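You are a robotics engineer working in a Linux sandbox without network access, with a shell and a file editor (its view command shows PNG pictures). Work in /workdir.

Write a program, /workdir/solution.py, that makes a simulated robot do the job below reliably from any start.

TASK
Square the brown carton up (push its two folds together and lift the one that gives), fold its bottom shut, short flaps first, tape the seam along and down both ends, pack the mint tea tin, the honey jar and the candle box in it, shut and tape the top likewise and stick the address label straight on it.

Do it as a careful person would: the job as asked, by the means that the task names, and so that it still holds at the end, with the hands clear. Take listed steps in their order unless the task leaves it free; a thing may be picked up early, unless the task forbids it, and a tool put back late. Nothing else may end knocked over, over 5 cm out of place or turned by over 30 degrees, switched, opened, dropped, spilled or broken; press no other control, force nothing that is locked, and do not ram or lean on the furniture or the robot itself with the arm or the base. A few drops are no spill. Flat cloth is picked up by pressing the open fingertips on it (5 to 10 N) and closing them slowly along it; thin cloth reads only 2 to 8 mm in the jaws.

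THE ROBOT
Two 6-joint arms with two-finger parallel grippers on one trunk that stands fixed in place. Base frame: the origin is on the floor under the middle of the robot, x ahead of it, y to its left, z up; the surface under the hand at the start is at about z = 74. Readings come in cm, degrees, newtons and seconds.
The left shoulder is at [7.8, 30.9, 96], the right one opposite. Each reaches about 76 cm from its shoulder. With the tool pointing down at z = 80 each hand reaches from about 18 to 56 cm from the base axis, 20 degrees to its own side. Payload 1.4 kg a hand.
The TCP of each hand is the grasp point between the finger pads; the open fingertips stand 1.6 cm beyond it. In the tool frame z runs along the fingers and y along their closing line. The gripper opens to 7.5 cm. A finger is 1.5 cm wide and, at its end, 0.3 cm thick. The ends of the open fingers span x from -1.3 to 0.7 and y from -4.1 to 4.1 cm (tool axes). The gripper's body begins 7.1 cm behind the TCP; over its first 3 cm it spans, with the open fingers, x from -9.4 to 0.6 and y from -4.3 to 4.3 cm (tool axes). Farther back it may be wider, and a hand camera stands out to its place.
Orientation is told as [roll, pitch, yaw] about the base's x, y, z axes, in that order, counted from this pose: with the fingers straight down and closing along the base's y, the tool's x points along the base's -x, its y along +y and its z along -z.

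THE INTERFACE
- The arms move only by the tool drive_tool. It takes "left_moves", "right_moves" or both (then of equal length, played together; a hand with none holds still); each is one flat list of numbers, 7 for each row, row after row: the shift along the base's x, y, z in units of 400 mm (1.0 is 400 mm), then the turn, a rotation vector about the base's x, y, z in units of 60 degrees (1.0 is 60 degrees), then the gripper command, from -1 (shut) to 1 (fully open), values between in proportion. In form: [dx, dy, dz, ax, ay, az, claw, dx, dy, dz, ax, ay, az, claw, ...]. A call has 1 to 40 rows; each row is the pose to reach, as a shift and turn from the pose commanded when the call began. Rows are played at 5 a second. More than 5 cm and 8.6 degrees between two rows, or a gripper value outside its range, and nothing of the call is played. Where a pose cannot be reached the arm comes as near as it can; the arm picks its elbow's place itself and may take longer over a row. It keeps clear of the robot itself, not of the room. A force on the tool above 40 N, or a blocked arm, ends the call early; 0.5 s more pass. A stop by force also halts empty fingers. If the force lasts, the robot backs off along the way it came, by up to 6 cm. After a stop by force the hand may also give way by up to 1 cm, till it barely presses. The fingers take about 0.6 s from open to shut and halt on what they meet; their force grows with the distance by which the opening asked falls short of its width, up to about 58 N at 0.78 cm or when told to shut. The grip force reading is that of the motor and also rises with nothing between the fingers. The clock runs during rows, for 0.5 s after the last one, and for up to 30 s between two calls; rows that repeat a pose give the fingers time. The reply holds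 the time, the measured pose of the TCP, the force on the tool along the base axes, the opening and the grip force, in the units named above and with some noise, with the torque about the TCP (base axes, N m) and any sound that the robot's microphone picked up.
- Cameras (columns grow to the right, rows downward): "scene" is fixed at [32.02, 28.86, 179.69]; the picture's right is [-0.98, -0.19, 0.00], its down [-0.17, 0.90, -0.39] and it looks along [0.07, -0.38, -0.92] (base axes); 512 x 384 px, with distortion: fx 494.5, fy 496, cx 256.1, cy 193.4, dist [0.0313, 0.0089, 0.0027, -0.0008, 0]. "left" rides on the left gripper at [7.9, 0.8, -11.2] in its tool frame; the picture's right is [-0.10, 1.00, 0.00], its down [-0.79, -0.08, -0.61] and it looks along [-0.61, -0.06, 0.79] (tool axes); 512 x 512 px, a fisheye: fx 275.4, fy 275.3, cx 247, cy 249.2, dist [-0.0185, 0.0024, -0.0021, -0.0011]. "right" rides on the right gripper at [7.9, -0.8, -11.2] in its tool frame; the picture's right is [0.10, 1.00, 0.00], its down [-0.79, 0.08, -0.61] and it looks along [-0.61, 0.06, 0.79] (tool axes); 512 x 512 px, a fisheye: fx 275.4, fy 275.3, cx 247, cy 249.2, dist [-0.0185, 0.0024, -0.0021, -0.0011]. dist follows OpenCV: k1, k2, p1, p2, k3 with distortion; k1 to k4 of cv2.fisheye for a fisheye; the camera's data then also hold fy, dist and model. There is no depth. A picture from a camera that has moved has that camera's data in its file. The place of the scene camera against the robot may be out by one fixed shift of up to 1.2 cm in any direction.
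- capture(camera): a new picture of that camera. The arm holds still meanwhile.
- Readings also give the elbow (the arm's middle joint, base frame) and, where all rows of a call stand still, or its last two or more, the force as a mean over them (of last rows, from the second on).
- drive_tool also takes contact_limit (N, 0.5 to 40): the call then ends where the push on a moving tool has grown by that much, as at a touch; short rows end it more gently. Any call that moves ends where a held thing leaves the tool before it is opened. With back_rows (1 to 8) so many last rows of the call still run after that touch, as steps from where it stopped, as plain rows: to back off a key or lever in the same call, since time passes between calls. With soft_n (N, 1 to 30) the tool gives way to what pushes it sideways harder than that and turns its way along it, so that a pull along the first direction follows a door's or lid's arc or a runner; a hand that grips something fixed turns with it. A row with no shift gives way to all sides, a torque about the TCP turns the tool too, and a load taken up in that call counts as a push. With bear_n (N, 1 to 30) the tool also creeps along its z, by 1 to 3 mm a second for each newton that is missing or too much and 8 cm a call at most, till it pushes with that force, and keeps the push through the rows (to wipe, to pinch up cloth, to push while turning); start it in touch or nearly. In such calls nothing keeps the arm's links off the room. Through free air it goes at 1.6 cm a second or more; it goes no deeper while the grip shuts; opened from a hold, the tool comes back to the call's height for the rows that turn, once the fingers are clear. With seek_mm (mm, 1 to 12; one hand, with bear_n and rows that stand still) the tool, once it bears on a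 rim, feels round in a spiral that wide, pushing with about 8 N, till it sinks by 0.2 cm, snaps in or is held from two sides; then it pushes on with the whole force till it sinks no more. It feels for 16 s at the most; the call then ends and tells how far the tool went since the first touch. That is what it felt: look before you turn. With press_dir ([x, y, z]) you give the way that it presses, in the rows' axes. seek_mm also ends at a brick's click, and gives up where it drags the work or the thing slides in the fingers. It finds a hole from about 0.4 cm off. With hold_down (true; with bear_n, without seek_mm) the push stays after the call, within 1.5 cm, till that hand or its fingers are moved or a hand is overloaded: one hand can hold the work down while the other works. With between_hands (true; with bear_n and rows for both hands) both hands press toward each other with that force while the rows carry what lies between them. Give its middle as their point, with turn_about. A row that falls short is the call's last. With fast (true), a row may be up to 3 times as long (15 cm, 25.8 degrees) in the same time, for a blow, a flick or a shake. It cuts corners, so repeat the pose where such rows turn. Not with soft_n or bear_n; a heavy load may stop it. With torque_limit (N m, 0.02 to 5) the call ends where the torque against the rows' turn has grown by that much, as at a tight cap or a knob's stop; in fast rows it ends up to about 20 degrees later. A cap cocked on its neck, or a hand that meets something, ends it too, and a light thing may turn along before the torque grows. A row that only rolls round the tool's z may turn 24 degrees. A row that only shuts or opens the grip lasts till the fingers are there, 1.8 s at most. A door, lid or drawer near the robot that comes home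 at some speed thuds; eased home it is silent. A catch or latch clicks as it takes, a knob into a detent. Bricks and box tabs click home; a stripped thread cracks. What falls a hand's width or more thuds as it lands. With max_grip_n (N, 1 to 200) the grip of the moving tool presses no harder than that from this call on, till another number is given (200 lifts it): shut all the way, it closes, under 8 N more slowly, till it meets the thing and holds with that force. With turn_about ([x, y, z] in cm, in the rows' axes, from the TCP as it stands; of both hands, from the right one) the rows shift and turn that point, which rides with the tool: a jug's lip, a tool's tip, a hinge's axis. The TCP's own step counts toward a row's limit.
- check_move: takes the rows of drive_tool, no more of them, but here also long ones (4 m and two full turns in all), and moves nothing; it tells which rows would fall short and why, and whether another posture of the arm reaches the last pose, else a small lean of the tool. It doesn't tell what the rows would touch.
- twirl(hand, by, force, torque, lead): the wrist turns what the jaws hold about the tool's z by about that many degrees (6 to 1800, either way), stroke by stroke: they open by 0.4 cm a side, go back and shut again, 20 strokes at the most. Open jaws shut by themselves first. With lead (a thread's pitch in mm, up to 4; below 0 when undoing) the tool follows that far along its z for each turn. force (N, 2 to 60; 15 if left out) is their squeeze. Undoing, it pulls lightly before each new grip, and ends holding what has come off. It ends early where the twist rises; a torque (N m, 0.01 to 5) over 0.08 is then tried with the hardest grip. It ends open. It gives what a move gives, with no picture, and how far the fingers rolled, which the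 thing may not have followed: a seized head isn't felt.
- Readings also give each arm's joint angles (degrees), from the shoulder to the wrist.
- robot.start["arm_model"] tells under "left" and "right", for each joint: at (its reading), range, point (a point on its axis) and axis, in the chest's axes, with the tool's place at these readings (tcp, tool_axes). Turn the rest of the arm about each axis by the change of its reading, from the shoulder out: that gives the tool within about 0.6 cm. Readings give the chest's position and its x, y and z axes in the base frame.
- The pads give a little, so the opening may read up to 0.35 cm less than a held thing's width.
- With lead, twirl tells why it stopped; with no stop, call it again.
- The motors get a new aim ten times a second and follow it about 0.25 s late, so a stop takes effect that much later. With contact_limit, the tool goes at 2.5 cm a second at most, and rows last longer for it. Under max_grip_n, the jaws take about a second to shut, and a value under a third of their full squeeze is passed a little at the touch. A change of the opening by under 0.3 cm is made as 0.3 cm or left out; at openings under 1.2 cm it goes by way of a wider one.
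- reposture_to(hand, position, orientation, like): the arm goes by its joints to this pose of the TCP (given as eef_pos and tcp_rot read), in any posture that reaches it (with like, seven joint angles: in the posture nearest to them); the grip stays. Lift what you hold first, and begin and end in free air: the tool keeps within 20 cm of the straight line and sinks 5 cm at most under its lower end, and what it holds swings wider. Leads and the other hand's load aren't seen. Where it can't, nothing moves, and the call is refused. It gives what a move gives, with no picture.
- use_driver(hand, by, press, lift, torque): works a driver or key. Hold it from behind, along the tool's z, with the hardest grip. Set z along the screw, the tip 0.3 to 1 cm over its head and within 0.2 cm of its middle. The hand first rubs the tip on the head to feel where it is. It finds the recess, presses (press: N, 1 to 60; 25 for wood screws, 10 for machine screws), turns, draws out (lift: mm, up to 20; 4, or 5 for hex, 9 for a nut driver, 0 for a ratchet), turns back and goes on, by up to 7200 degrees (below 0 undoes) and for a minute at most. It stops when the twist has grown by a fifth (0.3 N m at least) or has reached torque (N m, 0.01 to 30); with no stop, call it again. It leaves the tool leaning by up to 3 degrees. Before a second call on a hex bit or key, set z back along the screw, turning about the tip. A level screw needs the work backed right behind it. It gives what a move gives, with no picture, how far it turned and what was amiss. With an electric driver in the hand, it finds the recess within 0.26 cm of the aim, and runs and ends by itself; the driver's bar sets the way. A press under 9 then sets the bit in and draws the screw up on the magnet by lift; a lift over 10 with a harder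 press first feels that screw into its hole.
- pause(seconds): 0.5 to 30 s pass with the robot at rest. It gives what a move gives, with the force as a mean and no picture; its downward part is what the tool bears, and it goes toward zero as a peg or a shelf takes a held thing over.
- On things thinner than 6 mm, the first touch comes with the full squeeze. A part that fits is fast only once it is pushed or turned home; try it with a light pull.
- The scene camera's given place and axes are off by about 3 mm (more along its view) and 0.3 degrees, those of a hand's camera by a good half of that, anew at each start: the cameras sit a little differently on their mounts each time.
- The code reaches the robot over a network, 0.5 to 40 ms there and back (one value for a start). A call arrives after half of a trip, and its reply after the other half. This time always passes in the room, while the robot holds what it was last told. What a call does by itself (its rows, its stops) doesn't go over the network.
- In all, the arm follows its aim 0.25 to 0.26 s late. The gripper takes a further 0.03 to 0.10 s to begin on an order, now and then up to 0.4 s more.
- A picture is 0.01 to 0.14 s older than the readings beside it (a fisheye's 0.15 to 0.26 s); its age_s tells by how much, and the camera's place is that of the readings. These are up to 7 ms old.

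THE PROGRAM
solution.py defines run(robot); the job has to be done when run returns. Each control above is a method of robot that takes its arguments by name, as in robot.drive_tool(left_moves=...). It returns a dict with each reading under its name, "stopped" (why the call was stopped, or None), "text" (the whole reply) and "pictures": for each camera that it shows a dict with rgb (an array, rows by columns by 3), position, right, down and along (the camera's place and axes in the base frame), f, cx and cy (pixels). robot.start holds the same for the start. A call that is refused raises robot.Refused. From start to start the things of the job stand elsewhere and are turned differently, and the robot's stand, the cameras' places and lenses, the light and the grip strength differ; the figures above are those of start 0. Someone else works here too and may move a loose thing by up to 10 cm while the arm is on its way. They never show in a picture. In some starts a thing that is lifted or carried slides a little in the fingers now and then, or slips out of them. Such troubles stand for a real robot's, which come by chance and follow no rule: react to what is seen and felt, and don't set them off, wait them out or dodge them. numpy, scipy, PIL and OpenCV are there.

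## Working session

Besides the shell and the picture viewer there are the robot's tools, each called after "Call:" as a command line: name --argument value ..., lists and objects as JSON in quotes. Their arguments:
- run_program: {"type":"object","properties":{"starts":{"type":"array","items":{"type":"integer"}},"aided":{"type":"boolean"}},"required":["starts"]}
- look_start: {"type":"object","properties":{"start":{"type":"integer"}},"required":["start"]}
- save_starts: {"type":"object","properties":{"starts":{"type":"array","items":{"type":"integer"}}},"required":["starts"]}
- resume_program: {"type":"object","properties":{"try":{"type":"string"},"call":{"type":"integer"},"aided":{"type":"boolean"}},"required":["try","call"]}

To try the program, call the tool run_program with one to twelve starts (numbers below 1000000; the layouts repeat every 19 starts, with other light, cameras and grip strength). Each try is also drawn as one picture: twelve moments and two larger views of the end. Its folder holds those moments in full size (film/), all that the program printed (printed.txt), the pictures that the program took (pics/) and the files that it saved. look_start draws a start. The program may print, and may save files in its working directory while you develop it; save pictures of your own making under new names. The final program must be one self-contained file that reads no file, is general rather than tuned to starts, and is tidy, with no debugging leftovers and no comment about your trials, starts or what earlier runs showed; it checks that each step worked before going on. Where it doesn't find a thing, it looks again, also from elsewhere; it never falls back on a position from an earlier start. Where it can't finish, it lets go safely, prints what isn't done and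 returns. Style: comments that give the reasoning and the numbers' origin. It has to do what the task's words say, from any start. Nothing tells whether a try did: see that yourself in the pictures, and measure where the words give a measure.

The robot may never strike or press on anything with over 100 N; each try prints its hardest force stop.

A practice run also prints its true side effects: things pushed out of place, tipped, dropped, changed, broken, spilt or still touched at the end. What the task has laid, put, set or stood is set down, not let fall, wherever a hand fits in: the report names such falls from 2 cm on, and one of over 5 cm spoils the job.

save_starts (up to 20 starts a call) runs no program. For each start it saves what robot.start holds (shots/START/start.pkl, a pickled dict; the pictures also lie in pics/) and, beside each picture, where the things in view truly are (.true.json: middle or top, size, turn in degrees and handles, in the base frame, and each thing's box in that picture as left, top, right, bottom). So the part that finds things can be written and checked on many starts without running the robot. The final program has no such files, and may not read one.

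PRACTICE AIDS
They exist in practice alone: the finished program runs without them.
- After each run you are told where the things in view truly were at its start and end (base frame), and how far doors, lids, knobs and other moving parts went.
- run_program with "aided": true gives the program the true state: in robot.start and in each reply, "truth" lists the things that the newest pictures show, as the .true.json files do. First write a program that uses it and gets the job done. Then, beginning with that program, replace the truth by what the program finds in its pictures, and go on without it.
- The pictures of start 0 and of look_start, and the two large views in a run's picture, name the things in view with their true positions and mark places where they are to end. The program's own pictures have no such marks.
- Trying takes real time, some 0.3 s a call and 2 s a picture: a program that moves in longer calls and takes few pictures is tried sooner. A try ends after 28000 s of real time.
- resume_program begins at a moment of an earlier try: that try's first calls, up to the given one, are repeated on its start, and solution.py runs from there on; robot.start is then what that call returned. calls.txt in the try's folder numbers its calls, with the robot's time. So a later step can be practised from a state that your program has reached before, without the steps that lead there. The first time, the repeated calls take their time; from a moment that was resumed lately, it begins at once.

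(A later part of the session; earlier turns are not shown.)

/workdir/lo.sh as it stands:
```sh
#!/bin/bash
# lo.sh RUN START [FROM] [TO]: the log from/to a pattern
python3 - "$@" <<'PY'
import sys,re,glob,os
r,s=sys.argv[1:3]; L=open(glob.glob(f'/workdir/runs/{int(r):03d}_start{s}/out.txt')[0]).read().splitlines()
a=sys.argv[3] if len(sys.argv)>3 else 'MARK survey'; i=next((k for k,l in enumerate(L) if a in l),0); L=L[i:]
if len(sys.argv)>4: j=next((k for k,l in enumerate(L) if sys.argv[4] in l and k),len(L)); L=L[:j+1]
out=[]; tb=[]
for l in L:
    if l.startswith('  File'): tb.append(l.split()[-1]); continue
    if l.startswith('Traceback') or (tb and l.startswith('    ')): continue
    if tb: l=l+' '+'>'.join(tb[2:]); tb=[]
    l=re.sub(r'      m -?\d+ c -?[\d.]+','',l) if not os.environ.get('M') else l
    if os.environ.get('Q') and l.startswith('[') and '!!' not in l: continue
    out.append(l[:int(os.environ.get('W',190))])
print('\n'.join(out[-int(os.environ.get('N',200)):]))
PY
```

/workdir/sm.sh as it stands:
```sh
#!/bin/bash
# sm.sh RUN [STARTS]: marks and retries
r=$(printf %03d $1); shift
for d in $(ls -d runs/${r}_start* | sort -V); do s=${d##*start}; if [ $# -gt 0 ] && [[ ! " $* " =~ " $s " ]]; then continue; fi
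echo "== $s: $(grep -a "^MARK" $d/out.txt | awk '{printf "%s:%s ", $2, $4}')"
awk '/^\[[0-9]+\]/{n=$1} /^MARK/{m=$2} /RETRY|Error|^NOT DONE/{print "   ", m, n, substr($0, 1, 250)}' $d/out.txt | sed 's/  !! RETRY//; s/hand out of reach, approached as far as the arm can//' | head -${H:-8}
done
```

Call:
run_program --starts '[0,4,5,7,9,18,2,13]' --aided true

```text
start 0: the program ran to its end; ended at 570 s after 313 calls; force stops 0; side effects: parcel gun is still touched; picture: runs/101_start0/film.png
truly, at the start (base frame, cm): brown carton middle [40.9, -18.6, 74.2], turned -93.0 degrees; mint tea tin middle [34.6, 16.5, 78.0], turned -92.0 degrees; brown carton inside top [36.7, -18.4, 81.8], turned -93.0 degrees; honey jar middle [34.4, 9.1, 77.8], turned -92.0 degrees; candle box middle [34.1, 1.7, 77.1], turned -2.0 degrees; address label middle [53.9, 17.1, 81.5], turned -107.0 degrees; brown carton back bottom flap middle [31.4, -33.1, 75.1], turned to 0.0 degrees (shut 90.0, open 0.0); brown carton front bottom flap middle [32.3, -18.1, 74.2], turned to 0.0 degrees (shut 90.0, open 0.0); brown carton left bottom flap middle [32.9, -14.7, 74.8], turned to 0.0 degrees (shut 90.0, open 0.0); brown carton back wall middle [40.0, -33.6, 75.1], turned to 178.0 degrees (shut 90.0, open 0.0); brown carton left wall middle [41.1, -15.1, 74.8], turned to 2.0 degrees (shut 90.0, open 0.0); brown carton back top flap middle [48.7, -34.1, 75.1], turned to 0.0 degrees (shut 90.0, open 0.0); brown carton front top flap middle [49.5, -19.1, 74.2], turned to 0.0 degrees (shut 90.0, open 0.0); brown carton left top flap middle [49.3, -15.6, 74.8], turned to 0.0 degrees (shut 90.0, open 0.0); red tape gun middle [44.3, -52.2, 76.9], turned -7.0 degrees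; gift tray middle [34.4, 9.1, 74.7], turned -92.0 degrees
truly, at the end (base frame, cm): brown carton middle [32.1, -25.0, 86.4], turned -54.0 degrees; mint tea tin middle [34.6, 16.5, 78.0], turned -92.0 degrees; brown carton inside top [38.3, -20.4, 90.6], turned -54.0 degrees; honey jar middle [34.4, 9.1, 77.8], turned -92.0 degrees; candle box middle [34.1, 1.7, 77.1], turned -2.0 degrees; address label middle [53.9, 17.1, 81.5], turned -107.0 degrees; red tape gun middle [43.0, -65.7, 82.9], turned 17.0 degrees; yellow t-shirt middle [61.7, -78.6, 76.3], its own corners (two of the hem, then the upper outer ends) [[63.7, -87.5, 74.2], [69.6, -80.5, 75.5], [70.5, -73.1, 75.1], [51.6, -82.1, 74.1]], the middle of its top edge [65.0, -67.9, 75.4], 24% lying open; brown carton right top flap middle [45.1, -29.6, 78.2], turned to 0.7 degrees (shut 90.0, open 0.0); brown carton right bottom flap middle [43.0, -26.5, 90.4], turned to 95.9 degrees (shut 90.0, open 0.0); brown carton front top flap middle [32.1, -25.0, 77.8], turned to -0.6 degrees (shut 90.0, open 0.0)
truly, parts that move: brown carton back bottom flap turns from 90 (shut) to 0 (open) degrees: 0 at the start, -49.9 to 78.6 on the way, 45.5 at the end; brown carton front bottom flap turns from 90 (shut) to 0 (open) degrees: 0 at the start, -55.6 to 70.4 on the way, 40.3 at the end; brown carton left bottom flap turns from 90 (shut) to 0 (open) degrees: 0 at the start, 0 to 155.1 on the way, 94 at the end; brown carton back wall turns from 90 (shut) to 0 (open) degrees: 178 at the start, 45 to 178 on the way, 92.6 at the end; brown carton left wall turns from 90 (shut) to 0 (open) degrees: 2 at the start, 2 to 135 on the way, 87.4 at the end; brown carton back top flap turns from 90 (shut) to 0 (open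) degrees: 0 at the start, -3.4 to 10.3 on the way, 2.1 at the end; brown carton front top flap turns from 90 (shut) to 0 (open) degrees: 0 at the start, -6.2 to 3.4 on the way, -0.6 at the end; brown carton left top flap turns from 90 (shut) to 0 (open) degrees: 0 at the start, -2.2 to 0 on the way, -1.2 at the end
EXC
wall 714 cpu 45

start 4: the program ran to its end; ended at 900 s after 479 calls; force stops 0; side effects: none; picture: runs/101_start4/film.png
truly, at the start (base frame, cm): brown carton middle [39.3, -21.0, 74.2], turned -99.0 degrees; mint tea tin middle [34.9, 15.4, 78.0], turned -81.0 degrees; brown carton inside top [35.1, -20.4, 81.8], turned -99.0 degrees; honey jar middle [36.0, 8.1, 77.8], turned -81.0 degrees; candle box middle [37.1, 0.8, 77.1], turned 9.0 degrees; address label middle [54.2, 9.6, 81.5], turned -85.0 degrees; brown carton left bottom flap middle [31.7, -16.2, 74.8], turned to 0.0 degrees (shut 90.0, open 0.0); brown carton front bottom flap middle [30.7, -19.6, 74.2], turned to 0.0 degrees (shut 90.0, open 0.0); brown carton left wall middle [39.8, -17.6, 74.8], turned to 2.0 degrees (shut 90.0, open 0.0); brown carton back bottom flap middle [28.4, -34.4, 75.1], turned to 0.0 degrees (shut 90.0, open 0.0); brown carton back wall middle [36.9, -35.8, 75.1], turned to 178.0 degrees (shut 90.0, open 0.0); brown carton left top flap middle [48.0, -18.9, 74.8], turned to 0.0 degrees (shut 90.0, open 0.0); brown carton front top flap middle [47.8, -22.4, 74.2], turned to 0.0 degrees (shut 90.0, open 0.0); brown carton back top flap middle [45.4, -37.2, 75.1], turned to 0.0 degrees (shut 90.0, open 0.0); gift tray middle [36.0, 8.1, 74.7], turned -81.0 degrees
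truly, at the end (base frame, cm): brown carton middle [50.3, -19.0, 86.4], turned -113.0 degrees; mint tea tin middle [34.9, 15.4, 78.0], turned -81.0 degrees; brown carton inside top [57.4, -22.0, 90.6], turned -113.0 degrees; honey jar middle [36.0, 8.1, 77.8], turned -81.0 degrees; candle box middle [37.1, 0.8, 77.1], turned 9.0 degrees; address label middle [54.2, 9.6, 81.5], turned -85.0 degrees; brown carton right wall middle [52.9, -32.6, 86.4], turned to 87.4 degrees (shut 90.0, open 0.0); brown carton right bottom flap middle [54.5, -29.2, 90.7], turned to 91.2 degrees (shut 90.0, open 0.0); brown carton front bottom flap middle [53.1, -20.2, 93.5], turned to 53.2 degrees (shut 90.0, open 0.0); brown carton right top flap middle [52.9, -32.5, 78.1], turned to 1.2 degrees (shut 90.0, open 0.0); brown carton back bottom flap middle [62.0, -24.6, 94.1], turned to 39.2 degrees (shut 90.0, open 0.0); brown carton front top flap middle [50.2, -19.0, 77.8], turned to 0.2 degrees (shut 90.0, open 0.0); gift tray middle [36.0, 8.1, 74.7], turned -81.0 degrees; brown carton back wall middle [64.2, -25.6, 86.3], turned to 92.6 degrees (shut 90.0, open 0.0); brown carton left bottom flap middle [59.9, -15.4, 90.5], turned to 94.6 degrees (shut 90.0, open 0.0); red tape gun middle [42.0, -65.6, 76.9], turned 27.0 degrees
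truly, parts that move: brown carton left bottom flap turns from 90 (shut) to 0 (open) degrees: 0 at the start, 0 to 156.9 on the way, 94.6 at the end; brown carton front bottom flap turns from 90 (shut) to 0 (open) degrees: 0 at the start, -55.7 to 90.4 on the way, 53.2 at the end; brown carton left wall turns from 90 (shut) to 0 (open) degrees: 2 at the start, 2 to 135 on the way, 87.4 at the end; brown carton back bottom flap turns from 90 (shut) to 0 (open) degrees: 0 at the start, -51.2 to 90.4 on the way, 39.2 at the end; brown carton back wall turns from 90 (shut) to 0 (open) degrees: 178 at the start, 45 to 178 on the way, 92.6 at the end; brown carton left top flap turns from 90 (shut) to 0 (open) degrees: 0 at the start, -3.7 to 2 on the way, -0.9 at the end; brown carton front top flap turns from 90 (shut) to 0 (open) degrees: 0 at the start, -6.4 to 3.4 on the way, 0.2 at the end; brown carton back top flap turns from 90 (shut) to 0 (open) degrees: 0 at the start, -1.5 to 18.9 on the way, 8.1 at the end
wall 1156 cpu 72

start 5: the program ran to its end; ended at 613 s after 325 calls; force stops 0; side effects: none; picture: runs/101_start5/film.png
truly, at the start (base frame, cm): brown carton middle [43.8, -11.3, 74.2], turned -76.0 degrees; mint tea tin middle [36.4, 19.0, 78.0], turned 79.0 degrees; brown carton inside top [39.8, -12.3, 81.8], turned -76.0 degrees; honey jar middle [37.8, 26.3, 77.8], turned 79.0 degrees; candle box middle [39.2, 33.6, 77.1], turned 169.0 degrees; address label middle [54.4, 15.8, 81.5], turned -74.0 degrees; brown carton left bottom flap middle [35.0, -9.9, 74.8], turned to 0.0 degrees (shut 90.0, open 0.0); brown carton front bottom flap middle [35.5, -13.4, 74.2], turned to 0.0 degrees (shut 90.0, open 0.0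); brown carton left wall middle [43.0, -7.9, 74.8], turned to 2.0 degrees (shut 90.0, open 0.0); brown carton left top flap middle [51.0, -6.0, 74.8], turned to 0.0 degrees (shut 90.0, open 0.0); brown carton back bottom flap middle [39.0, -27.9, 75.1], turned to 0.0 degrees (shut 90.0, open 0.0); brown carton front top flap middle [52.2, -9.3, 74.2], turned to 0.0 degrees (shut 90.0, open 0.0); brown carton back wall middle [47.4, -25.9, 75.1], turned to 178.0 degrees (shut 90.0, open 0.0); gift tray middle [37.8, 26.3, 74.7], turned 79.0 degrees; brown carton back top flap middle [55.8, -23.8, 75.1], turned to 0.0 degrees (shut 90.0, open 0.0); label feeder middle [56.9, 16.5, 77.7], turned -74.0 degrees
truly, at the end (base frame, cm): brown carton middle [50.4, 1.8, 89.5], turned -7.0 degrees; mint tea tin middle [36.4, 19.0, 78.0], turned 79.0 degrees; honey jar middle [37.8, 26.3, 77.8], turned 79.0 degrees; candle box middle [39.2, 33.6, 77.1], turned 169.0 degrees; address label middle [54.4, 15.8, 81.5], turned -74.0 degrees; gift tray middle [37.8, 26.3, 74.7], turned 79.0 degrees; red tape gun middle [48.7, -64.7, 76.9], turned 25.0 degrees
truly, parts that move: brown carton left bottom flap turns from 90 (shut) to 0 (open) degrees: 0 at the start, 0 to 149.4 on the way, 90.2 at the end; brown carton front bottom flap turns from 90 (shut) to 0 (open) degrees: 0 at the start, -55.7 to 90.4 on the way, 90.3 at the end; brown carton left wall turns from 90 (shut) to 0 (open) degrees: 2 at the start, 2 to 135 on the way, 87.5 at the end; brown carton left top flap turns from 90 (shut) to 0 (open) degrees: 0 at the start, -0.7 to 1.3 on the way, 1.3 at the end; brown carton back bottom flap turns from 90 (shut) to 0 (open) degrees: 0 at the start, -50.9 to 90.4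 on the way, 90.3 at the end; brown carton front top flap turns from 90 (shut) to 0 (open) degrees: 0 at the start, -1.5 to 6.1 on the way, 0.7 at the end; brown carton back wall turns from 90 (shut) to 0 (open) degrees: 178 at the start, 45 to 178 on the way, 92.6 at the end; brown carton back top flap turns from 90 (shut) to 0 (open) degrees: 0 at the start, -1 to 15.3 on the way, 4.3 at the end
EXC
wall 804 cpu 47

start 7: the program ran to its end; ended at 323 s after 162 calls; force stops 1, the hardest at 40 N; side effects: parcel left is still touched; parcel back is still touched; picture: runs/101_start7/film.png
truly, at the start (base frame, cm): brown carton middle [29.7, -19.0, 74.2], turned -93.0 degrees; mint tea tin middle [31.7, 10.4, 78.0], turned 114.0 degrees; brown carton inside top [25.5, -18.7, 81.8], turned -93.0 degrees; honey jar middle [28.8, 17.1, 77.8], turned 114.0 degrees; candle box middle [25.8, 23.9, 77.1], turned -156.0 degrees; address label middle [44.7, 3.8, 81.5], turned -92.0 degrees; gift tray middle [28.8, 17.1, 74.7], turned 114.0 degrees; brown carton left wall middle [29.9, -15.5, 74.8], turned to 2.0 degrees (shut 90.0, open 0.0); brown carton left bottom flap middle [21.7, -15.0, 74.8], turned to 0.0 degrees (shut 90.0, open 0.0); brown carton left top flap middle [38.2, -15.9, 74.8], turned to 0.0 degrees (shut 90.0, open 0.0); label feeder middle [47.2, 3.7, 77.7], turned -92.0 degrees; brown carton front bottom flap middle [21.1, -18.5, 74.2], turned to 0.0 degrees (shut 90.0, open 0.0); brown carton front top flap middle [38.4, -19.5, 74.2], turned to 0.0 degrees (shut 90.0, open 0.0); brown carton back wall middle [28.9, -33.9, 75.1], turned to 178.0 degrees (shut 90.0, open 0.0); brown carton back bottom flap middle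 [20.3, -33.4, 75.1], turned to 0.0 degrees (shut 90.0, open 0.0); brown carton back top flap middle [37.5, -34.4, 75.1], turned to 0.0 degrees (shut 90.0, open 0.0)
truly, at the end (base frame, cm): brown carton middle [35.4, -22.2, 74.6], turned -78.0 degrees; mint tea tin middle [31.7, 10.4, 78.0], turned 114.0 degrees; brown carton inside top [31.2, -22.8, 82.3], turned -78.0 degrees; honey jar middle [28.8, 17.1, 77.8], turned 114.0 degrees; candle box middle [25.8, 23.9, 77.1], turned -156.0 degrees; address label middle [44.7, 3.8, 81.5], turned -92.0 degrees; brown carton right wall middle [39.3, -40.2, 76.0], turned to 4.9 degrees (shut 90.0, open 0.0); brown carton left wall middle [34.6, -18.7, 75.5], turned to 4.9 degrees (shut 90.0, open 0.0); brown carton right bottom flap middle [31.2, -42.0, 76.0], turned to 0.0 degrees (shut 90.0, open 0.0); brown carton back wall middle [38.5, -36.7, 76.9], turned to 175.1 degrees (shut 90.0, open 0.0); brown carton left top flap middle [42.7, -16.9, 75.5], turned to 0.0 degrees (shut 90.0, open 0.0); brown carton left bottom flap middle [26.6, -20.4, 75.5], turned to -0.0 degrees (shut 90.0, open 0.0); brown carton back bottom flap middle [30.1, -38.5, 76.9], turned to 0.0 degrees (shut 90.0, open 0.0); brown carton back top flap middle [47.0, -34.9, 76.9], turned to 0.0 degrees (shut 90.0, open 0.0); brown carton front top flap middle [43.8, -20.4, 74.6], turned to 0.4 degrees (shut 90.0, open 0.0); brown carton front bottom flap middle [26.9, -24.0, 74.6], turned to 0.3 degrees (shut 90.0, open 0.0)
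truly, parts that move: brown carton left wall turns from 90 (shut) to 0 (open) degrees: 2 at the start, 2 to 4.9 on the way, 4.9 at the end; brown carton left bottom flap turns from 90 (shut) to 0 (open) degrees: 0 at the start, 0 to 0 on the way, -0 at the end; brown carton left top flap turns from 90 (shut) to 0 (open) degrees: 0 at the start, 0 to 0 on the way, 0 at the end; brown carton front bottom flap turns from 90 (shut) to 0 (open) degrees: 0 at the start, 0 to 0.4 on the way, 0.3 at the end; brown carton front top flap turns from 90 (shut) to 0 (open) degrees: 0 at the start, 0 to 0.4 on the way, 0.4 at the end; brown carton back wall turns from 90 (shut) to 0 (open) degrees: 178 at the start, 175.1 to 178 on the way, 175.1 at the end; brown carton back bottom flap turns from 90 (shut) to 0 (open) degrees: 0 at the start, 0 to 0 on the way, 0 at the end; brown carton back top flap turns from 90 (shut) to 0 (open) degrees: 0 at the start, 0 to 0 on the way, 0 at the end
EXC
wall 373 cpu 28

start 9: the program ran to its end; ended at 722 s after 388 calls; force stops 1, the hardest at 51 N; side effects: parcel gun is still touched; picture: runs/101_start9/film.png
truly, at the start (base frame, cm): brown carton middle [34.6, -24.7, 74.2], turned -117.0 degrees; mint tea tin middle [27.6, 5.9, 78.0], turned 96.0 degrees; brown carton inside top [30.9, -22.8, 81.8], turned -117.0 degrees; honey jar middle [26.8, 13.2, 77.8], turned 96.0 degrees; candle box middle [26.0, 20.6, 77.1], turned -174.0 degrees; address label middle [44.8, 10.1, 81.5], turned -92.0 degrees; brown carton left wall middle [36.2, -21.6, 74.8], turned to 2.0 degrees (shut 90.0, open 0.0); brown carton left bottom flap middle [28.9, -17.8, 74.8], turned to 0.0 degrees (shut 90.0, open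 0.0); brown carton front bottom flap middle [26.9, -20.7, 74.2], turned to 0.0 degrees (shut 90.0, open 0.0); brown carton left top flap middle [43.5, -25.3, 74.8], turned to 0.0 degrees (shut 90.0, open 0.0); brown carton front top flap middle [42.3, -28.6, 74.2], turned to 0.0 degrees (shut 90.0, open 0.0); brown carton back wall middle [27.8, -38.0, 75.1], turned to 178.0 degrees (shut 90.0, open 0.0); brown carton back bottom flap middle [20.1, -34.1, 75.1], turned to 0.0 degrees (shut 90.0, open 0.0); brown carton back top flap middle [35.4, -42.0, 75.1], turned to 0.0 degrees (shut 90.0, open 0.0); leaflet middle [62.2, -22.2, 87.3], turned -92.0 degrees; gift tray middle [26.8, 13.2, 74.7], turned 96.0 degrees
truly, at the end (base frame, cm): brown carton middle [26.4, -9.1, 86.4], turned -76.0 degrees; mint tea tin middle [27.2, 7.3, 78.0], turned 99.0 degrees; honey jar middle [26.2, 14.5, 77.8], turned 98.0 degrees; candle box middle [25.2, 21.8, 77.1], turned -172.0 degrees; address label middle [45.7, 16.4, 81.5], turned -119.0 degrees; red tape gun middle [36.7, -71.5, 92.3], turned 46.0 degrees; yellow t-shirt middle [51.7, -83.7, 76.3], its own corners (two of the hem, then the upper outer ends) [[53.7, -92.5, 74.2], [59.6, -85.5, 75.5], [60.5, -78.1, 75.1], [41.6, -87.1, 74.1]], the middle of its top edge [55.0, -72.9, 75.4], 24% lying open; gift tray middle [26.2, 14.6, 74.7], turned 98.0 degrees
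truly, parts that move: brown carton left wall turns from 90 (shut) to 0 (open) degrees: 2 at the start, 2 to 135 on the way, 87.6 at the end; brown carton left bottom flap turns from 90 (shut) to 0 (open) degrees: 0 at the start, 0 to 155.7 on the way, 93.9 at the end; brown carton front bottom flap turns from 90 (shut) to 0 (open) degrees: 0 at the start, -55.6 to 90.5 on the way, 51.1 at the end; brown carton left top flap turns from 90 (shut) to 0 (open) degrees: 0 at the start, -2.4 to 2.7 on the way, 1.4 at the end; brown carton front top flap turns from 90 (shut) to 0 (open) degrees: 0 at the start, -4.4 to 9.1 on the way, 1.4 at the end; brown carton back wall turns from 90 (shut) to 0 (open) degrees: 178 at the start, 45 to 178 on the way, 92.4 at the end; brown carton back bottom flap turns from 90 (shut) to 0 (open) degrees: 0 at the start, -49.6 to 90.5 on the way, 42.5 at the end; brown carton back top flap turns from 90 (shut) to 0 (open) degrees: 0 at the start, -3.7 to 8.7 on the way, -0.9 at the end
EXC
wall 999 cpu 53

start 18: the program ran to its end; ended at 645 s after 344 calls; force stops 0; side effects: none; picture: runs/101_start18/film.png
truly, at the start (base frame, cm): brown carton middle [40.7, -8.1, 74.2], turned -85.0 degrees; mint tea tin middle [31.5, 24.4, 78.0], turned -90.0 degrees; brown carton inside top [36.5, -8.5, 81.8], turned -85.0 degrees; honey jar middle [31.5, 17.0, 77.8], turned -90.0 degrees; candle box middle [31.5, 9.6, 77.1], turned 0.0 degrees; address label middle [49.4, 17.0, 81.5], turned -90.0 degrees; brown carton front bottom flap middle [32.1, -8.8, 74.2], turned to 0.0 degrees (shut 90.0, open 0.0); brown carton left bottom flap middle [32.2, -5.3, 74.8], turned to 0.0 degrees (shut 90.0, open 0.0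); brown carton left wall middle [40.4, -4.6, 74.8], turned to 2.0 degrees (shut 90.0, open 0.0); brown carton back bottom flap middle [33.3, -23.8, 75.1], turned to 0.0 degrees (shut 90.0, open 0.0); brown carton back wall middle [41.9, -23.1, 75.1], turned to 178.0 degrees (shut 90.0, open 0.0); brown carton left top flap middle [48.7, -4.0, 74.8], turned to 0.0 degrees (shut 90.0, open 0.0); brown carton front top flap middle [49.3, -7.4, 74.2], turned to 0.0 degrees (shut 90.0, open 0.0); brown carton back top flap middle [50.5, -22.4, 75.1], turned to 0.0 degrees (shut 90.0, open 0.0); gift tray middle [31.5, 17.0, 74.7], turned -90.0 degrees; leaflet middle [69.0, -15.0, 87.3], turned -90.0 degrees
truly, at the end (base frame, cm): brown carton middle [28.9, -28.3, 86.4], turned -58.0 degrees; mint tea tin middle [31.5, 24.4, 78.0], turned -90.0 degrees; brown carton inside top [35.4, -24.2, 90.6], turned -58.0 degrees; honey jar middle [31.5, 17.0, 77.8], turned -90.0 degrees; candle box middle [31.5, 9.6, 77.1], turned 0.0 degrees; address label middle [49.4, 17.0, 81.5], turned -90.0 degrees; red tape gun middle [44.4, -64.0, 77.0], turned 18.0 degrees; yellow t-shirt middle [56.8, -73.8, 76.3], its own corners (two of the hem, then the upper outer ends) [[58.7, -82.5, 74.2], [64.6, -75.7, 75.4], [65.7, -68.5, 75.0], [46.6, -77.1, 74.1]], the middle of its top edge [61.2, -64.3, 75.4], 24% lying open; brown carton right top flap middle [41.3, -33.8, 78.2], turned to 0.6 degrees (shut 90.0, open 0.0); brown carton right wall middle [41.4, -33.8, 86.4], turned to 89.0 degrees (shut 90.0, open 0.0); gift tray middle [31.5, 17.0, 74.7], turned -90.0 degrees; brown carton right bottom flap middle [39.4, -30.6, 90.4], turned to 95.8 degrees (shut 90.0, open 0.0); folded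 red t-shirt middle [85.4, -74.9, 75.0], turned -1.0 degrees; folded blue t-shirt middle [85.9, -75.5, 77.0], turned 1.0 degrees; brown carton front top flap middle [29.0, -28.2, 77.8], turned to 1.4 degrees (shut 90.0, open 0.0)
truly, parts that move: brown carton front bottom flap turns from 90 (shut) to 0 (open) degrees: 0 at the start, -54.6 to 90.5 on the way, 90.4 at the end; brown carton left bottom flap turns from 90 (shut) to 0 (open) degrees: 0 at the start, 0 to 154.7 on the way, 93.8 at the end; brown carton left wall turns from 90 (shut) to 0 (open) degrees: 2 at the start, 2 to 135 on the way, 89 at the end; brown carton back bottom flap turns from 90 (shut) to 0 (open) degrees: 0 at the start, -51.5 to 90.6 on the way, 90.6 at the end; brown carton back wall turns from 90 (shut) to 0 (open) degrees: 178 at the start, 45 to 178 on the way, 91 at the end; brown carton left top flap turns from 90 (shut) to 0 (open) degrees: 0 at the start, -1.4 to 0 on the way, -1.2 at the end; brown carton front top flap turns from 90 (shut) to 0 (open) degrees: 0 at the start, 0 to 2.6 on the way, 1.4 at the end; brown carton back top flap turns from 90 (shut) to 0 (open) degrees: 0 at the start, -2.1 to 2.3 on the way, -1.5 at the end
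EXC
wall 836 cpu 48

start 2: the program ran to its end; ended at 653 s after 346 calls; force stops 0; side effects: none; picture: runs/101_start2/film.png
truly, at the start (base frame, cm): brown carton middle [33.2, -12.8, 74.2], turned -94.0 degrees; mint tea tin middle [28.1, 5.7, 78.0], turned 95.0 degrees; brown carton inside top [29.0, -12.5, 81.8], turned -94.0 degrees; honey jar middle [27.5, 13.1, 77.8], turned 95.0 degrees; candle box middle [26.8, 20.5, 77.1], turned -175.0 degrees; address label middle [42.4, 10.8, 81.5], turned -73.0 degrees; brown carton left wall middle [33.5, -9.3, 74.8], turned to 2.0 degrees (shut 90.0, open 0.0); gift tray middle [27.5, 13.1, 74.7], turned 95.0 degrees; brown carton left bottom flap middle [25.3, -8.7, 74.8], turned to 0.0 degrees (shut 90.0, open 0.0); brown carton front bottom flap middle [24.6, -12.2, 74.2], turned to 0.0 degrees (shut 90.0, open 0.0); label feeder middle [44.9, 11.6, 77.7], turned -73.0 degrees; brown carton left top flap middle [41.7, -9.9, 74.8], turned to 0.0 degrees (shut 90.0, open 0.0); brown carton front top flap middle [41.8, -13.4, 74.2], turned to 0.0 degrees (shut 90.0, open 0.0); brown carton back wall middle [32.1, -27.8, 75.1], turned to 178.0 degrees (shut 90.0, open 0.0); brown carton back bottom flap middle [23.5, -27.1, 75.1], turned to 0.0 degrees (shut 90.0, open 0.0); brown carton back top flap middle [40.7, -28.4, 75.1], turned to 0.0 degrees (shut 90.0, open 0.0)
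truly, at the end (base frame, cm): brown carton middle [27.3, -25.7, 86.4], turned -61.0 degrees; mint tea tin middle [28.1, 5.7, 78.0], turned 95.0 degrees; brown carton inside top [34.1, -22.0, 90.6], turned -61.0 degrees; honey jar middle [27.5, 13.1, 77.8], turned 95.0 degrees; candle box middle [26.8, 20.5, 77.1], turned -175.0 degrees; address label middle [42.4, 10.8, 81.5], turned -73.0 degrees; brown carton right bottom flap middle [37.7, -28.6, 90.4], turned to 96.1 degrees (shut 90.0, open 0.0); brown carton right wall middle [39.5, -32.0, 86.4], turned to 89.0 degrees (shut 90.0, open 0.0); brown carton front bottom flap middle [30.7, -23.9, 91.2], turned to 90.5 degrees (shut 90.0, open 0.0); brown carton left bottom flap middle [30.5, -15.7, 90.5], turned to 95.0 degrees (shut 90.0, open 0.0); brown carton left wall middle [28.8, -12.3, 86.4], turned to 89.0 degrees (shut 90.0, open 0.0); brown carton back bottom flap middle [37.6, -20.4, 91.2], turned to 90.6 degrees (shut 90.0, open 0.0); brown carton right top flap middle [39.4, -31.9, 78.2], turned to 0.8 degrees (shut 90.0, open 0.0); brown carton front top flap middle [27.4, -25.7, 77.8], turned to 2.0 degrees (shut 90.0, open 0.0); brown carton back wall middle [40.9, -18.6, 86.4], turned to 91.0 degrees (shut 90.0, open 0.0); brown carton left top flap middle [28.7, -12.2, 78.2], turned to -1.2 degrees (shut 90.0, open 0.0)
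truly, parts that move: brown carton left wall turns from 90 (shut) to 0 (open) degrees: 2 at the start, 2 to 135 on the way, 89 at the end; brown carton left bottom flap turns from 90 (shut) to 0 (open) degrees: 0 at the start, -0.2 to 156.8 on the way, 95 at the end; brown carton front bottom flap turns from 90 (shut) to 0 (open) degrees: 0 at the start, -55.8 to 90.6 on the way, 90.5 at the end; brown carton left top flap turns from 90 (shut) to 0 (open) degrees: 0 at the start, -1.4 to 3 on the way, -1.2 at the end; brown carton front top flap turns from 90 (shut) to 0 (open) degrees: 0 at the start, -0.4 to 4 on the way, 2 at the end; brown carton back wall turns from 90 (shut) to 0 (open) degrees: 178 at the start, 45 to 178 on the way, 91 at the end; brown carton back bottom flap turns from 90 (shut) to 0 (open) degrees: 0 at the start, -50 to 90.6 on the way, 90.6 at the end; brown carton back top flap turns from 90 (shut) to 0 (open) degrees: 0 at the start, -2.3 to 2.6 on the way, 0.1 at the end
wall 850 cpu 55

start 13: the program ran to its end; ended at 662 s after 336 calls; force stops 0; side effects: none; picture: runs/101_start13/film.png
truly, at the start (base frame, cm): brown carton middle [39.9, -14.6, 74.2], turned -107.0 degrees; mint tea tin middle [30.8, 22.9, 78.0], turned -64.0 degrees; brown carton inside top [35.9, -13.3, 81.8], turned -107.0 degrees; honey jar middle [34.1, 16.3, 77.8], turned -64.0 degrees; candle box middle [37.3, 9.6, 77.1], turned 26.0 degrees; address label middle [50.8, 13.4, 81.5], turned -85.0 degrees; brown carton left bottom flap middle [33.1, -8.8, 74.8], turned to 0.0 degrees (shut 90.0, open 0.0); brown carton front bottom flap middle [31.7, -12.0, 74.2], turned to 0.0 degrees (shut 90.0, open 0.0); brown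 carton left wall middle [41.0, -11.2, 74.8], turned to 2.0 degrees (shut 90.0, open 0.0); brown carton back bottom flap middle [27.2, -26.3, 75.1], turned to 0.0 degrees (shut 90.0, open 0.0); gift tray middle [34.1, 16.3, 74.7], turned -64.0 degrees; brown carton back wall middle [35.4, -28.9, 75.1], turned to 178.0 degrees (shut 90.0, open 0.0); brown carton left top flap middle [48.9, -13.7, 74.8], turned to 0.0 degrees (shut 90.0, open 0.0); brown carton front top flap middle [48.2, -17.2, 74.2], turned to 0.0 degrees (shut 90.0, open 0.0); brown carton back top flap middle [43.7, -31.5, 75.1], turned to 0.0 degrees (shut 90.0, open 0.0); label feeder middle [53.4, 13.6, 77.7], turned -85.0 degrees
truly, at the end (base frame, cm): brown carton middle [23.7, -29.8, 86.4], turned -48.0 degrees; mint tea tin middle [30.8, 22.9, 78.0], turned -64.0 degrees; brown carton inside top [29.4, -24.6, 90.6], turned -48.0 degrees; honey jar middle [34.1, 16.3, 77.8], turned -64.0 degrees; candle box middle [37.3, 9.6, 77.1], turned 26.0 degrees; address label middle [50.8, 13.4, 81.5], turned -85.0 degrees; brown carton back bottom flap middle [33.5, -21.8, 93.8], turned to 47.2 degrees (shut 90.0, open 0.0); brown carton back wall middle [35.5, -19.9, 86.4], turned to 92.6 degrees (shut 90.0, open 0.0); brown carton right bottom flap middle [34.7, -30.2, 90.5], turned to 94.1 degrees (shut 90.0, open 0.0); brown carton front bottom flap middle [26.0, -27.7, 93.5], turned to 53.3 degrees (shut 90.0, open 0.0); brown carton left bottom flap middle [24.6, -19.5, 90.5], turned to 94.3 degrees (shut 90.0, open 0.0); brown carton right wall middle [37.2, -33.1, 86.4], turned to 87.4 degrees (shut 90.0, open 0.0); brown carton left wall middle [22.1, -16.6, 86.4], turned to 87.4 degrees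 (shut 90.0, open 0.0); brown carton back top flap middle [35.5, -19.9, 77.8], turned to 1.0 degrees (shut 90.0, open 0.0); brown carton left top flap middle [22.1, -16.5, 78.1], turned to -1.2 degrees (shut 90.0, open 0.0); brown carton front top flap middle [24.1, -29.4, 77.8], turned to 7.6 degrees (shut 90.0, open 0.0)
truly, parts that move: brown carton left bottom flap turns from 90 (shut) to 0 (open) degrees: 0 at the start, 0 to 155.6 on the way, 94.3 at the end; brown carton front bottom flap turns from 90 (shut) to 0 (open) degrees: 0 at the start, -58.9 to 90.5 on the way, 53.3 at the end; brown carton left wall turns from 90 (shut) to 0 (open) degrees: 2 at the start, 2 to 135 on the way, 87.4 at the end; brown carton back bottom flap turns from 90 (shut) to 0 (open) degrees: 0 at the start, -30.8 to 90.4 on the way, 47.2 at the end; brown carton back wall turns from 90 (shut) to 0 (open) degrees: 178 at the start, 45 to 178 on the way, 92.6 at the end; brown carton left top flap turns from 90 (shut) to 0 (open) degrees: 0 at the start, -1.4 to 1.9 on the way, -1.2 at the end; brown carton front top flap turns from 90 (shut) to 0 (open) degrees: 0 at the start, -0.7 to 18.7 on the way, 7.6 at the end; brown carton back top flap turns from 90 (shut) to 0 (open) degrees: 0 at the start, -1.5 to 2.3 on the way, 1 at the end
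EXC
wall 790 cpu 68
```

```bash
cd /workdir; ./sm.sh 101 | cut -c1-230; for s in 2 18; do echo "== $s"; grep -a "^<\|TAPE\|SIGHT" runs/101_start$s/out.txt | awk 'NR%2==1 || /TAPE|snap|SIGHT/' | cut -c1-125 | head -24; done
```

```text
== 0: survey:79 aside:97 open:119 square:166 bottom:239 
    bottom [250]  the right arm cannot reach [ 55. -41. 115.] ['shut_bottom', 'tape_seam', 'travel']
    bottom [272]  the right arm cannot reach [ 55. -41. 115.] ['shut_bottom', 'tape_seam', 'travel']
    bottom [291]  the right arm cannot reach [ 55. -41. 115.] ['shut_bottom', 'tape_seam', 'travel']
    bottom [313]  the right arm cannot reach [ 55. -41. 115.] ['shut_bottom', 'tape_seam', 'travel']
== 2: survey:79 aside:96 open:140 square:186 bottom:270 tape:346 
    aside [109]  the carton does not open ['open_carton']
    square [231]  right : row 1 (row 1: the arm would meet the robot's body; short by 0.4 cm and 7.0 degrees) ['st_bottom', 'fold_bottom', 'bend_until', 'bend_pair', 'push_flaps', 'travel', 'play', 'drive',
== 4: survey:79 aside:96 open:140 square:187 bottom:398 tape:479 
    aside [109]  the carton does not open ['open_carton']
    square [342]  the near and far flaps do not stay as they are bent ['st_bottom', 'fold_bottom', 'bend_until']
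    square [353]  the right arm cannot reach [ 56. -11.  97.] ['st_bottom', 'square_up', 'stand_up', 'move', 'follow']
    square [370]  the right arm cannot reach [ 55. -11.  97.] ['st_bottom', 'square_up', 'stand_up', 'move', 'follow']
== 5: survey:79 aside:96 open:118 square:165 bottom:238 
    bottom [289]  right : row 1 (row 1: the arm would meet the other arm; short by 0.7 cm and 2.0 degrees) ['shut_bottom', 'tape_seam', 'roll', 'move', 'follow', 'play', 'drive', 'drive']
    bottom [314]  the fingers missed the tape gun ['shut_bottom', 'tape_seam', 'take_gun', 'pick_up']
    bottom [319]  the right arm cannot reach [ 45. -69.  80.] ['shut_bottom', 'tape_seam', 'take_gun', 'pick_up', 'move', 'follow']
    bottom [325]  the right arm cannot reach [ 45. -69.  84.] ['shut_bottom', 'tape_seam', 'take_gun', 'pick_up', 'approach', 'travel']
== 7: survey:79 aside:93 
    aside [106]  the carton does not open ['open_carton']
    aside [123]  stopped in row 4 (left hand): the force on the tool passed its limit at 40 N (the readings are from after the stop); the commanded pose is now the measured one ['open_carton', 'go', 'follow', 'play', 'drive', 'dri
    aside [142]  the carton does not open ['open_carton']
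    aside [162]  stopped in row 13 (left hand): the arm was blocked; the commanded pose is now the measured one ['open_carton', 'swing', 'go', 'follow', 'play', 'drive', 'drive']
== 9: survey:79 aside:96 open:118 square:165 bottom:241 
    bottom [289]  right : row 4 (row 4: the arm would meet the other arm; short by 0.8 cm and 2.0 degrees) ['shut_bottom', 'tape_seam', 'roll', 'move', 'follow', 'play', 'drive', 'drive']
    bottom [328]  left : row 11 (row 11: the arm would meet the robot's body; short by 0.6 cm and 1.0 degrees) ['shut_bottom', 'tape_seam', 'press', 'move', 'follow', 'play', 'drive', 'drive']
    bottom [383]  the left arm cannot reach [38.  1. 93.] ['shut_bottom', 'tape_seam', 'best_pose']
    bottom [388]  right : row 26 (row 26: joint 4 at its end (1 is at the shoulder); short by 1.1 cm and 3.0 degrees) ['withdraw', 'set_down', 'travel', 'play', 'drive', 'drive']
== 13: survey:79 aside:93 open:115 square:162 
    square [222]  the left hand is held up ['st_bottom', 'fold_bottom', 'bend_until', 'bend_pair', 'push_flaps', 'follow']
    square [310]  the left hand is held up ['st_bottom', 'fold_bottom', 'bend_until', 'bend_pair', 'push_flaps', 'follow']
    square [325]  the fingers missed the carton's flap ['st_bottom', 'square_up', 'stand_up', 'take_flaps']
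    square [336]  the fingers missed the carton's flap ['st_bottom', 'square_up', 'stand_up', 'take_flaps']
== 18: survey:79 aside:94 open:116 square:162 bottom:239 
    bottom [292]  right : row 5 (row 5: the arm would meet the robot's body; short by 1.0 cm and 2.0 degrees) ['shut_bottom', 'tape_seam', 'roll', 'move', 'follow', 'play', 'drive', 'drive']
    bottom [318]  the fingers missed the tape gun ['shut_bottom', 'tape_seam', 'take_gun', 'pick_up']
    bottom [331]  the fingers missed the tape gun ['shut_bottom', 'tape_seam', 'take_gun', 'pick_up']
    bottom [344]  the fingers missed the tape gun ['shut_bottom', 'tape_seam', 'take_gun', 'pick_up']
== 2
  SIGHT 16.0 0.1 12.2 [16.   0.4 11.9] 0.35118586234510163
<296> 12.9 -2.0 | is 13.0 -0.2 -1.0 lean 123 aside 0.1 | true 13.1 -0.2 -1.4  fb=91 Bb=89 ft=2 
<298> 12.4 0.5 | is 12.2 -0.4 1.6 lean 123 aside 0.1 | true 12.7 -0.4 1.1 rip fb=91 Bb=89 ft=2 
<300> 12.4 4.0 | is 12.0 -0.4 5.2 lean 119 aside 0.3 | true 12.7 -0.3 4.7 rip fb=91 Bb=89 ft=2 
<302> 10.8 7.2 | is 10.7 -0.5 8.4 lean 103 aside 0.6 | true 10.8 -0.6 8.1  fb=91 Bb=89 ft=2 
<304> 8.0 6.3 | is 7.6 -0.7 6.7 lean 99 aside 1.1 | true 7.7 -0.5 6.4  fb=91 ft=2 
<306> 2.0 6.3 | is 2.1 -0.3 6.6 lean 98 aside 1.2 | true 2.2 -0.1 6.4 rip fb=91 Bb=90 ft=2 
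<313> -4.0 6.3 | is -3.6 -0.7 6.6 lean 84 aside 1.7 | true -3.4 0.1 6.3 rip Bb=90 fb=91 Bt=-2 ft=4 
<315> -9.0 6.3 | is -7.2 -0.2 6.8 lean 65 aside 1.7 | true -7.3 0.5 6.3 rip Bb=90 fb=91 Bt=-2 ft=4 
<317> -12.5 7.2 | is -11.1 0.3 8.8 lean 46 aside 0.6 | true -11.0 1.0 8.3  Bb=90 fb=91 Bt=-2 ft=4 
<319> -14.3 4.0 | is -12.4 -0.2 6.6 lean 35 aside 0.3 | true -12.2 0.6 6.2  Bb=90 fb=90 Bt=-2 ft=4 
<321> -12.4 3.0 | is -6.1 -1.2 8.2 lean 21 aside 1.3 | true -6.0 -0.6 7.9  Bb=90 fb=90 Bt=-2 ft=4 
<323> -12.4 -2.0 | is -4.5 -1.3 6.4 lean 15 aside 2.0 | true -4.1 -0.6 6.5 rip Bb=90 fb=90 Bt=-2 ft=4 
<325> -12.4 -2.0 | is -1.1 -1.5 6.3 lean 34 aside 2.0 | true -0.7 -1.2 6.3 rip Bb=90 fb=90 Bt=-2 ft=4 
<327> -15.5 -0.5 | is -7.9 0.6 6.4 lean 41 aside 1.2 | true -7.2 0.9 6.3  Bb=90 fb=90 Bt=-2 ft=4 
<329> -16.2 5.8 | is -13.6 -0.3 7.6 lean 59 aside 0.4 | true -13.3 0.4 7.2  Bb=91 fb=90 Bt=-2 ft=4 
  TAPE right end 19 21 37 38 37 36 36 36 37 36 35 32 24 13 5 0 [0.  0.9 0.1]
  TAPE seam 27 25 24 25 25 26 27 28 29 29 29 29 29 29 17 16 17 17 17 18 25 [0.7 1.  1. ]
  TAPE left end 5 4 4 3 2 2 1 1 1 0 0 0 0 0 0 0 [1. 0. 1.]
== 18
  SIGHT 16.6 -0.1 11.8 [16.3  0.4 12.4] 0.539939989880883
<269> 12.9 -2.0 | is 13.4 -0.6 -1.5 lean 124 aside -0.1 | true 12.8 -0.9 -0.7  fb=90 Bb=88 ft=2 
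<271> 12.4 0.5 | is 13.0 -0.4 1.0 lean 122 aside -0.2 | true 12.8 -1.0 2.0 rip fb=90 Bb=88 ft=2 
<273> 12.4 4.0 | is 10.4 -0.8 6.1 lean 123 aside -0.0 | true 9.9 -1.4 7.0 rip Bb=89 fb=90 ft=2 
<275> 10.8 7.2 | is 10.5 -0.5 8.2 lean 104 aside -0.2 | true 10.5 0.1 8.5  Bb=89 fb=90 ft=2 
<277> 8.0 6.3 | is 7.7 -0.8 6.3 lean 100 aside 0.4 | true 8.1 0.1 6.4  Bb=89 fb=90 ft=2 
<279> 2.0 6.3 | is 1.5 -0.6 6.3 lean 100 aside 0.5 | true 1.7 0.4 6.5  Bb=89 fb=90 ft=2 
<286> -1.0 6.3 | is -2.1 -0.9 6.1 lean 94 aside 0.7 | true -1.8 0.4 6.3 snap Bb=91 fb=90 Bt=-2 
<287> -4.0 6.3 | is -5.2 -0.9 5.9 lean 86 aside 1.0 | true -5.1 0.6 6.3  Bb=91 fb=90 Bt=-2 
<289> -9.0 6.3 | is -10.4 -0.8 5.5 lean 70 aside 0.9 | true -11.9 -1.2 5.7 rip Bb=91 fb=90 Bt=-2 
<291> -12.5 7.2 | is -13.4 0.0 7.5 lean 50 aside 0.0 | true -14.8 -0.2 8.3  Bb=91 fb=90 Bt=-2 
```

```bash
cd /workdir; for s in 2 7; do echo == $s; F=1 W=150 ./lo.sh 101 $s "MARK aside" "MARK open" | grep -v "^  hand\|^ *m " | sed 's/ t0$//' | cut -c1-165 | head -$([ $s = 2 ] && echo 30 || echo 48); done
```

```text
== 2
MARK aside call 96 cpu 18 clock None
  place carton 39.0 -25.6 -91.8 cost 2.1
  tips right cost 14 [[-0.42, 0.05, -0.91], [-0.17, 0.11, -0.98]]
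  tips left cost 16 [[0.08, -0.08, -0.99], [-0.09, -0.63, -0.77]]
  tips right cost 14 [[-0.42, 0.05, -0.91], [-0.17, 0.11, -0.98]]
  tips left cost 16 [[0.08, -0.08, -0.99], [-0.09, -0.63, -0.77]]
[97] r 31.0 -40.0 80.5 e 0.2 -0.1 -0.3 F -3 1 0 | th=2
[98] l 33.9 -0.1 80.1 e 0.0 -0.0 -0.0 F -4 4 2 | th=2
  LOOK carton 32.6 -20.2 -94.6 skew 4 moved 0.1 -0.2 -0.5 score 0.53 err 0.2 0.2 0.1 -0.6
[102] r 31.0 -40.2 74.5 e -0.1 -0.0 -0.1 F -0 1 2 | l 34.2 -0.3 74.1 e -0.3 -0.0 0.1 F 1 2 11 | th=2 33.2 -12.8 74.2 y-94
[103] r 31.0 -40.2 74.0 e 0.1 -0.1 0.1 F 3 0 10 | th=2 33.2 -12.8 74.2 y-94
  level 0.1
[104] r 31.1 -39.2 74.6 e 0.1 1.0 -0.1 F 4 -5 -2 | l 34.1 -1.3 74.1 e -0.3 -0.1 0.1 F -1 10 7 | th=2 33.2 -12.2 74.2 y-94
  slack 1.1
[105] r 38.4 -44.7 74.6 e -0.1 1.7 -0.0 F -3 0 1 | l 39.6 -6.7 74.1 e -2.1 0.6 0.1 F -10 14 10 | th=2 36.8 -17.0 74.2 y-93
  slack 1.2
[106] r 38.4 -44.7 74.6 e -0.0 1.8 -0.1 F -4 -9 3 | l 39.6 -6.7 74.1 e -1.9 0.1 0.2 F -6 19 8 | th=2 37.0 -17.1 74.2 y-93
[107] r 38.6 -40.3 83.2 e 1.1 -1.7 0.2 F 0 -10 -0 | l 39.6 -6.7 74.1 e -1.6 0.0 0.1 F -2 9 8 | th=2 37.6 -17.3 76.8 y-91 t14
  slack -1.6
[108] r 38.4 -44.7 74.6 e -0.5 1.1 0.0 F 0 -3 2 | l 39.6 -6.7 74.1 e -1.3 -0.2 0.1 F 0 7 3 | th=2 36.6 -17.7 74.2 y-93
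[109] r 38.4 -46.7 75.6 e 0.1 -0.1 -0.2 F -4 3 1 | l 39.6 -4.7 75.1 e -0.6 -0.1 -0.0 F 5 -3 -3 | th=2 36.7 -17.8 74.2 y-93
  !! RETRY the carton does not open ['open_carton']
[110] l 39.7 -6.9 78.4 e 0.1 -0.1 -0.2 F 1 1 -3 | th=2 36.7 -17.8 74.2 y-93
[111] r 38.9 -47.5 79.5 e 0.3 -0.1 0.1 F 1 0 -3 | th=2 36.7 -17.8 74.2 y-93
[112] l 27.7 45.8 103.8 e 0.0 0.0 -0.2 F 3 0 3 | th=2 36.7 -17.8 74.2 y-93
[113] r 28.1 -44.7 103.3 e -0.2 0.0 0.3 F 1 -1 3 | th=2 36.7 -17.8 74.2 y-93
[114] l 41.3 -8.2 98.0 e -0.2 -0.3 -0.0 F -6 4 -1 | th=2 36.7 -17.8 74.2 y-93
[116] r 34.6 -35.6 96.7 e -0.1 0.0 -0.1 F 1 -1 1 | th=2
  LOOK carton 36.1 -25.0 -92.8 skew 4 moved -3.0 -2.1 -1.0 score 0.62 (0.62) err 0.3 0.4 0.2 0.2
  place carton 39.0 -25.8 -90.6 cost 0.1
== 7
MARK aside call 93 cpu 18 clock None
  place carton 36.8 -32.5 -85.7 cost 4.4
  tips right cost 261 [[-0.42, 0.04, -0.91], [-0.35, 0.08, -0.93]]
  tips left cost 8 [[-0.01, -0.17, -0.98], [0.11, -0.62, -0.77]]
  tips right cost 17 [[-0.42, 0.04, -0.91], [-0.18, 0.09, -0.98]]
  tips left cost 8 [[-0.01, -0.17, -0.98], [0.11, -0.62, -0.77]]
[94] r 27.2 -46.4 80.5 e -0.3 0.2 -0.0 F 3 -1 -3 | th=2 29.7 -19.0 74.2 y-93
[95] l 29.2 -6.4 80.1 e -0.2 -0.1 -0.0 F -4 5 1 | th=2 29.7 -19.0 74.2 y-93
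  LOOK carton 28.6 -26.3 -92.8 skew 4 moved 0.4 0.1 0.1 score 0.55 err 0.3 0.3 0.1 0.2
[99] r 27.7 -46.4 74.5 e -0.2 0.1 0.0 F -1 -0 2 | l 29.6 -6.4 74.1 e -0.2 -0.1 -0.2 F 1 0 7 | th=2 29.7 -19.0 74.2 y-93
[100] r 27.7 -46.4 74.0 e -0.1 0.1 0.0 F -0 -0 7 | th=2 29.7 -19.0 74.2 y-93
  level 0.0
[101] r 27.7 -45.4 74.5 e -0.2 0.2 -0.1 F 3 -8 -3 | l 29.5 -7.4 74.1 e -0.2 -0.9 -0.2 F -4 11 4 | th=2 29.7 -18.9 74.2 y-93
  slack 1.1
[102] r 38.3 -51.6 74.5 e -0.7 1.9 -0.1 F -4 1 2 | l 35.4 -13.7 74.1 e -1.7 0.8 -0.2 F -7 10 5 | th=2 34.8 -23.6 74.2 y-84
  slack 1.1
[103] r 38.3 -51.6 74.5 e -0.6 1.9 -0.2 F 0 -9 2 | l 35.4 -13.7 74.1 e -1.2 0.2 -0.0 F -6 18 7 | th=2 35.1 -24.0 74.2 y-85
[104] r 37.9 -47.1 83.1 e 1.0 -1.9 0.4 F 4 -11 -0 | l 35.4 -13.7 74.1 e -0.4 -0.4 0.0 F 2 2 0 | th=2 36.0 -24.5 76.9 y-85 t14
  slack -1.6
[105] r 38.3 -51.6 74.5 e -1.0 0.9 -0.0 F -0 -4 3 | l 35.4 -13.7 74.1 e -0.5 -0.4 -0.2 F -5 11 5 | th=2 35.6 -24.8 74.2 y-87
[106] r 38.4 -53.6 75.5 e -0.1 -0.1 0.1 F -4 4 0 | l 35.3 -11.7 75.1 e -0.3 0.1 -0.1 F 3 -4 -2 | th=2 35.6 -24.8 74.2 y-87
  !! RETRY the carton does not open ['open_carton']
[107] l 35.2 -13.3 78.6 e 0.3 -0.1 -0.1 F -0 1 -3 | th=2 35.6 -24.8 74.2 y-87
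[108] r 38.1 -53.8 79.7 e 0.2 -0.1 -0.1 F -0 0 -3 | th=2 35.6 -24.8 74.2 y-87
[109] l 27.4 44.4 103.2 e 0.2 0.1 0.2 F 2 -0 3 | th=2 35.6 -24.8 74.2 y-87
[110] r 27.6 -44.4 102.8 e 0.2 -0.0 0.0 F 2 -1 2 | th=2 35.6 -24.8 74.2 y-87
[111] l 39.1 -14.7 97.4 e 0.1 -0.1 0.1 F -7 5 -2 | th=2 35.6 -24.8 74.2 y-87
[113] r 31.0 -40.5 96.0 e -0.1 -0.0 -0.1 F 0 1 2 | th=2 35.6 -24.8 74.2 y-87
  LOOK carton 35.1 -32.0 -86.7 skew 3 moved -1.5 -2.2 -1.0 score 0.58 (0.58) err 0.1 0.4 0.0 0.3
  place carton 37.5 -32.4 -83.6 cost 3.7
  tips right cost 461 [[-0.5, -0.01, -0.87], [-0.35, 0.07, -0.93]]
  tips left cost 2 [[0.47, -0.44, -0.76], [0.4, -0.59, -0.7]]
  tips right cost 13 [[-0.26, 0.0, -0.97], [-0.27, 0.08, -0.96]]
  tips left cost 2 [[0.47, -0.44, -0.76], [0.4, -0.59, -0.7]]
[116] r 36.3 -52.1 80.5 e 0.1 -0.0 -0.1 F -5 2 0 | th=2 35.6 -24.8 74.2 y-87
[117] l 34.0 -12.1 80.1 e -0.0 -0.1 -0.2 F 2 -5 -2 | th=2 35.6 -24.8 74.2 y-87
  LOOK carton 35.0 -32.1 -87.6 skew 3 moved -0.1 -0.1 -0.9 score 0.58 err -0.0 0.2 0.0 -0.6
[121] r 35.9 -52.2 74.5 e -0.1 0.0 -0.1 F 0 0 2 | l 34.2 -12.2 74.1 e -0.2 0.0 0.2 F -2 4 11 | th=2 35.6 -24.8 74.2 y-87
[122] r 35.9 -52.2 74.0 e -0.0 -0.0 -0.3 F -1 2 7 | th=2 35.6 -24.8 74.2 y-87
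  level -0.3
[123] r 36.0 -51.4 74.1 e 0.0 0.0 -0.0 F -4 2 1 | l 33.8 -13.6 74.5 e 0.0 0.0 -0.0 F 2 -3 0 | th=2 35.4 -24.6 74.2 y-87 t0 !! stopped in row 4 (left h
  !! RETRY stopped in row 4 (left hand): the force on the tool passed its limit at 40 N (the readings are from after the stop); the commanded pose is 
[124] l 34.7 -12.2 78.1 e 0.3 0.4 -0.0 F 2 -4 -2 | th=2 35.4 -24.6 74.2 y-87 t0 !! None stops so far: 1, the hardest at 40 N
[125] r 35.9 -53.2 77.7 e 0.3 -0.4 -0.2 F 1 1 -2 | th=2 35.4 -24.6 74.2 y-87 t0 !! None stops so far: 1, the hardest at 40 N
[126] l 36.5 -9.9 81.1 e 0.1 0.6 -0.0 F -0 -0 -3 | th=2 35.4 -24.6 74.2 y-87 t0 !! None stops so far: 1, the hardest at 40 N
[127] r 36.5 -52.5 81.4 e 0.2 -0.4 -0.3 F -0 -1 -2 | th=2 35.4 -24.6 74.2 y-87 t0 !! None stops so far: 1, the hardest at 40 N
[128] l 27.4 44.4 103.2 e 0.1 0.7 -0.3 F 4 2 3 | th=2 35.4 -24.6 74.2 y-87 t0 !! None stops so far: 1, the hardest at 40 N
[129] r 27.6 -44.4 102.8 e -0.1 -0.3 -0.1 F 2 -2 2 | th=2 35.4 -24.6 74.2 y-87 t0 !! None stops so far: 1, the hardest at 40 N
```

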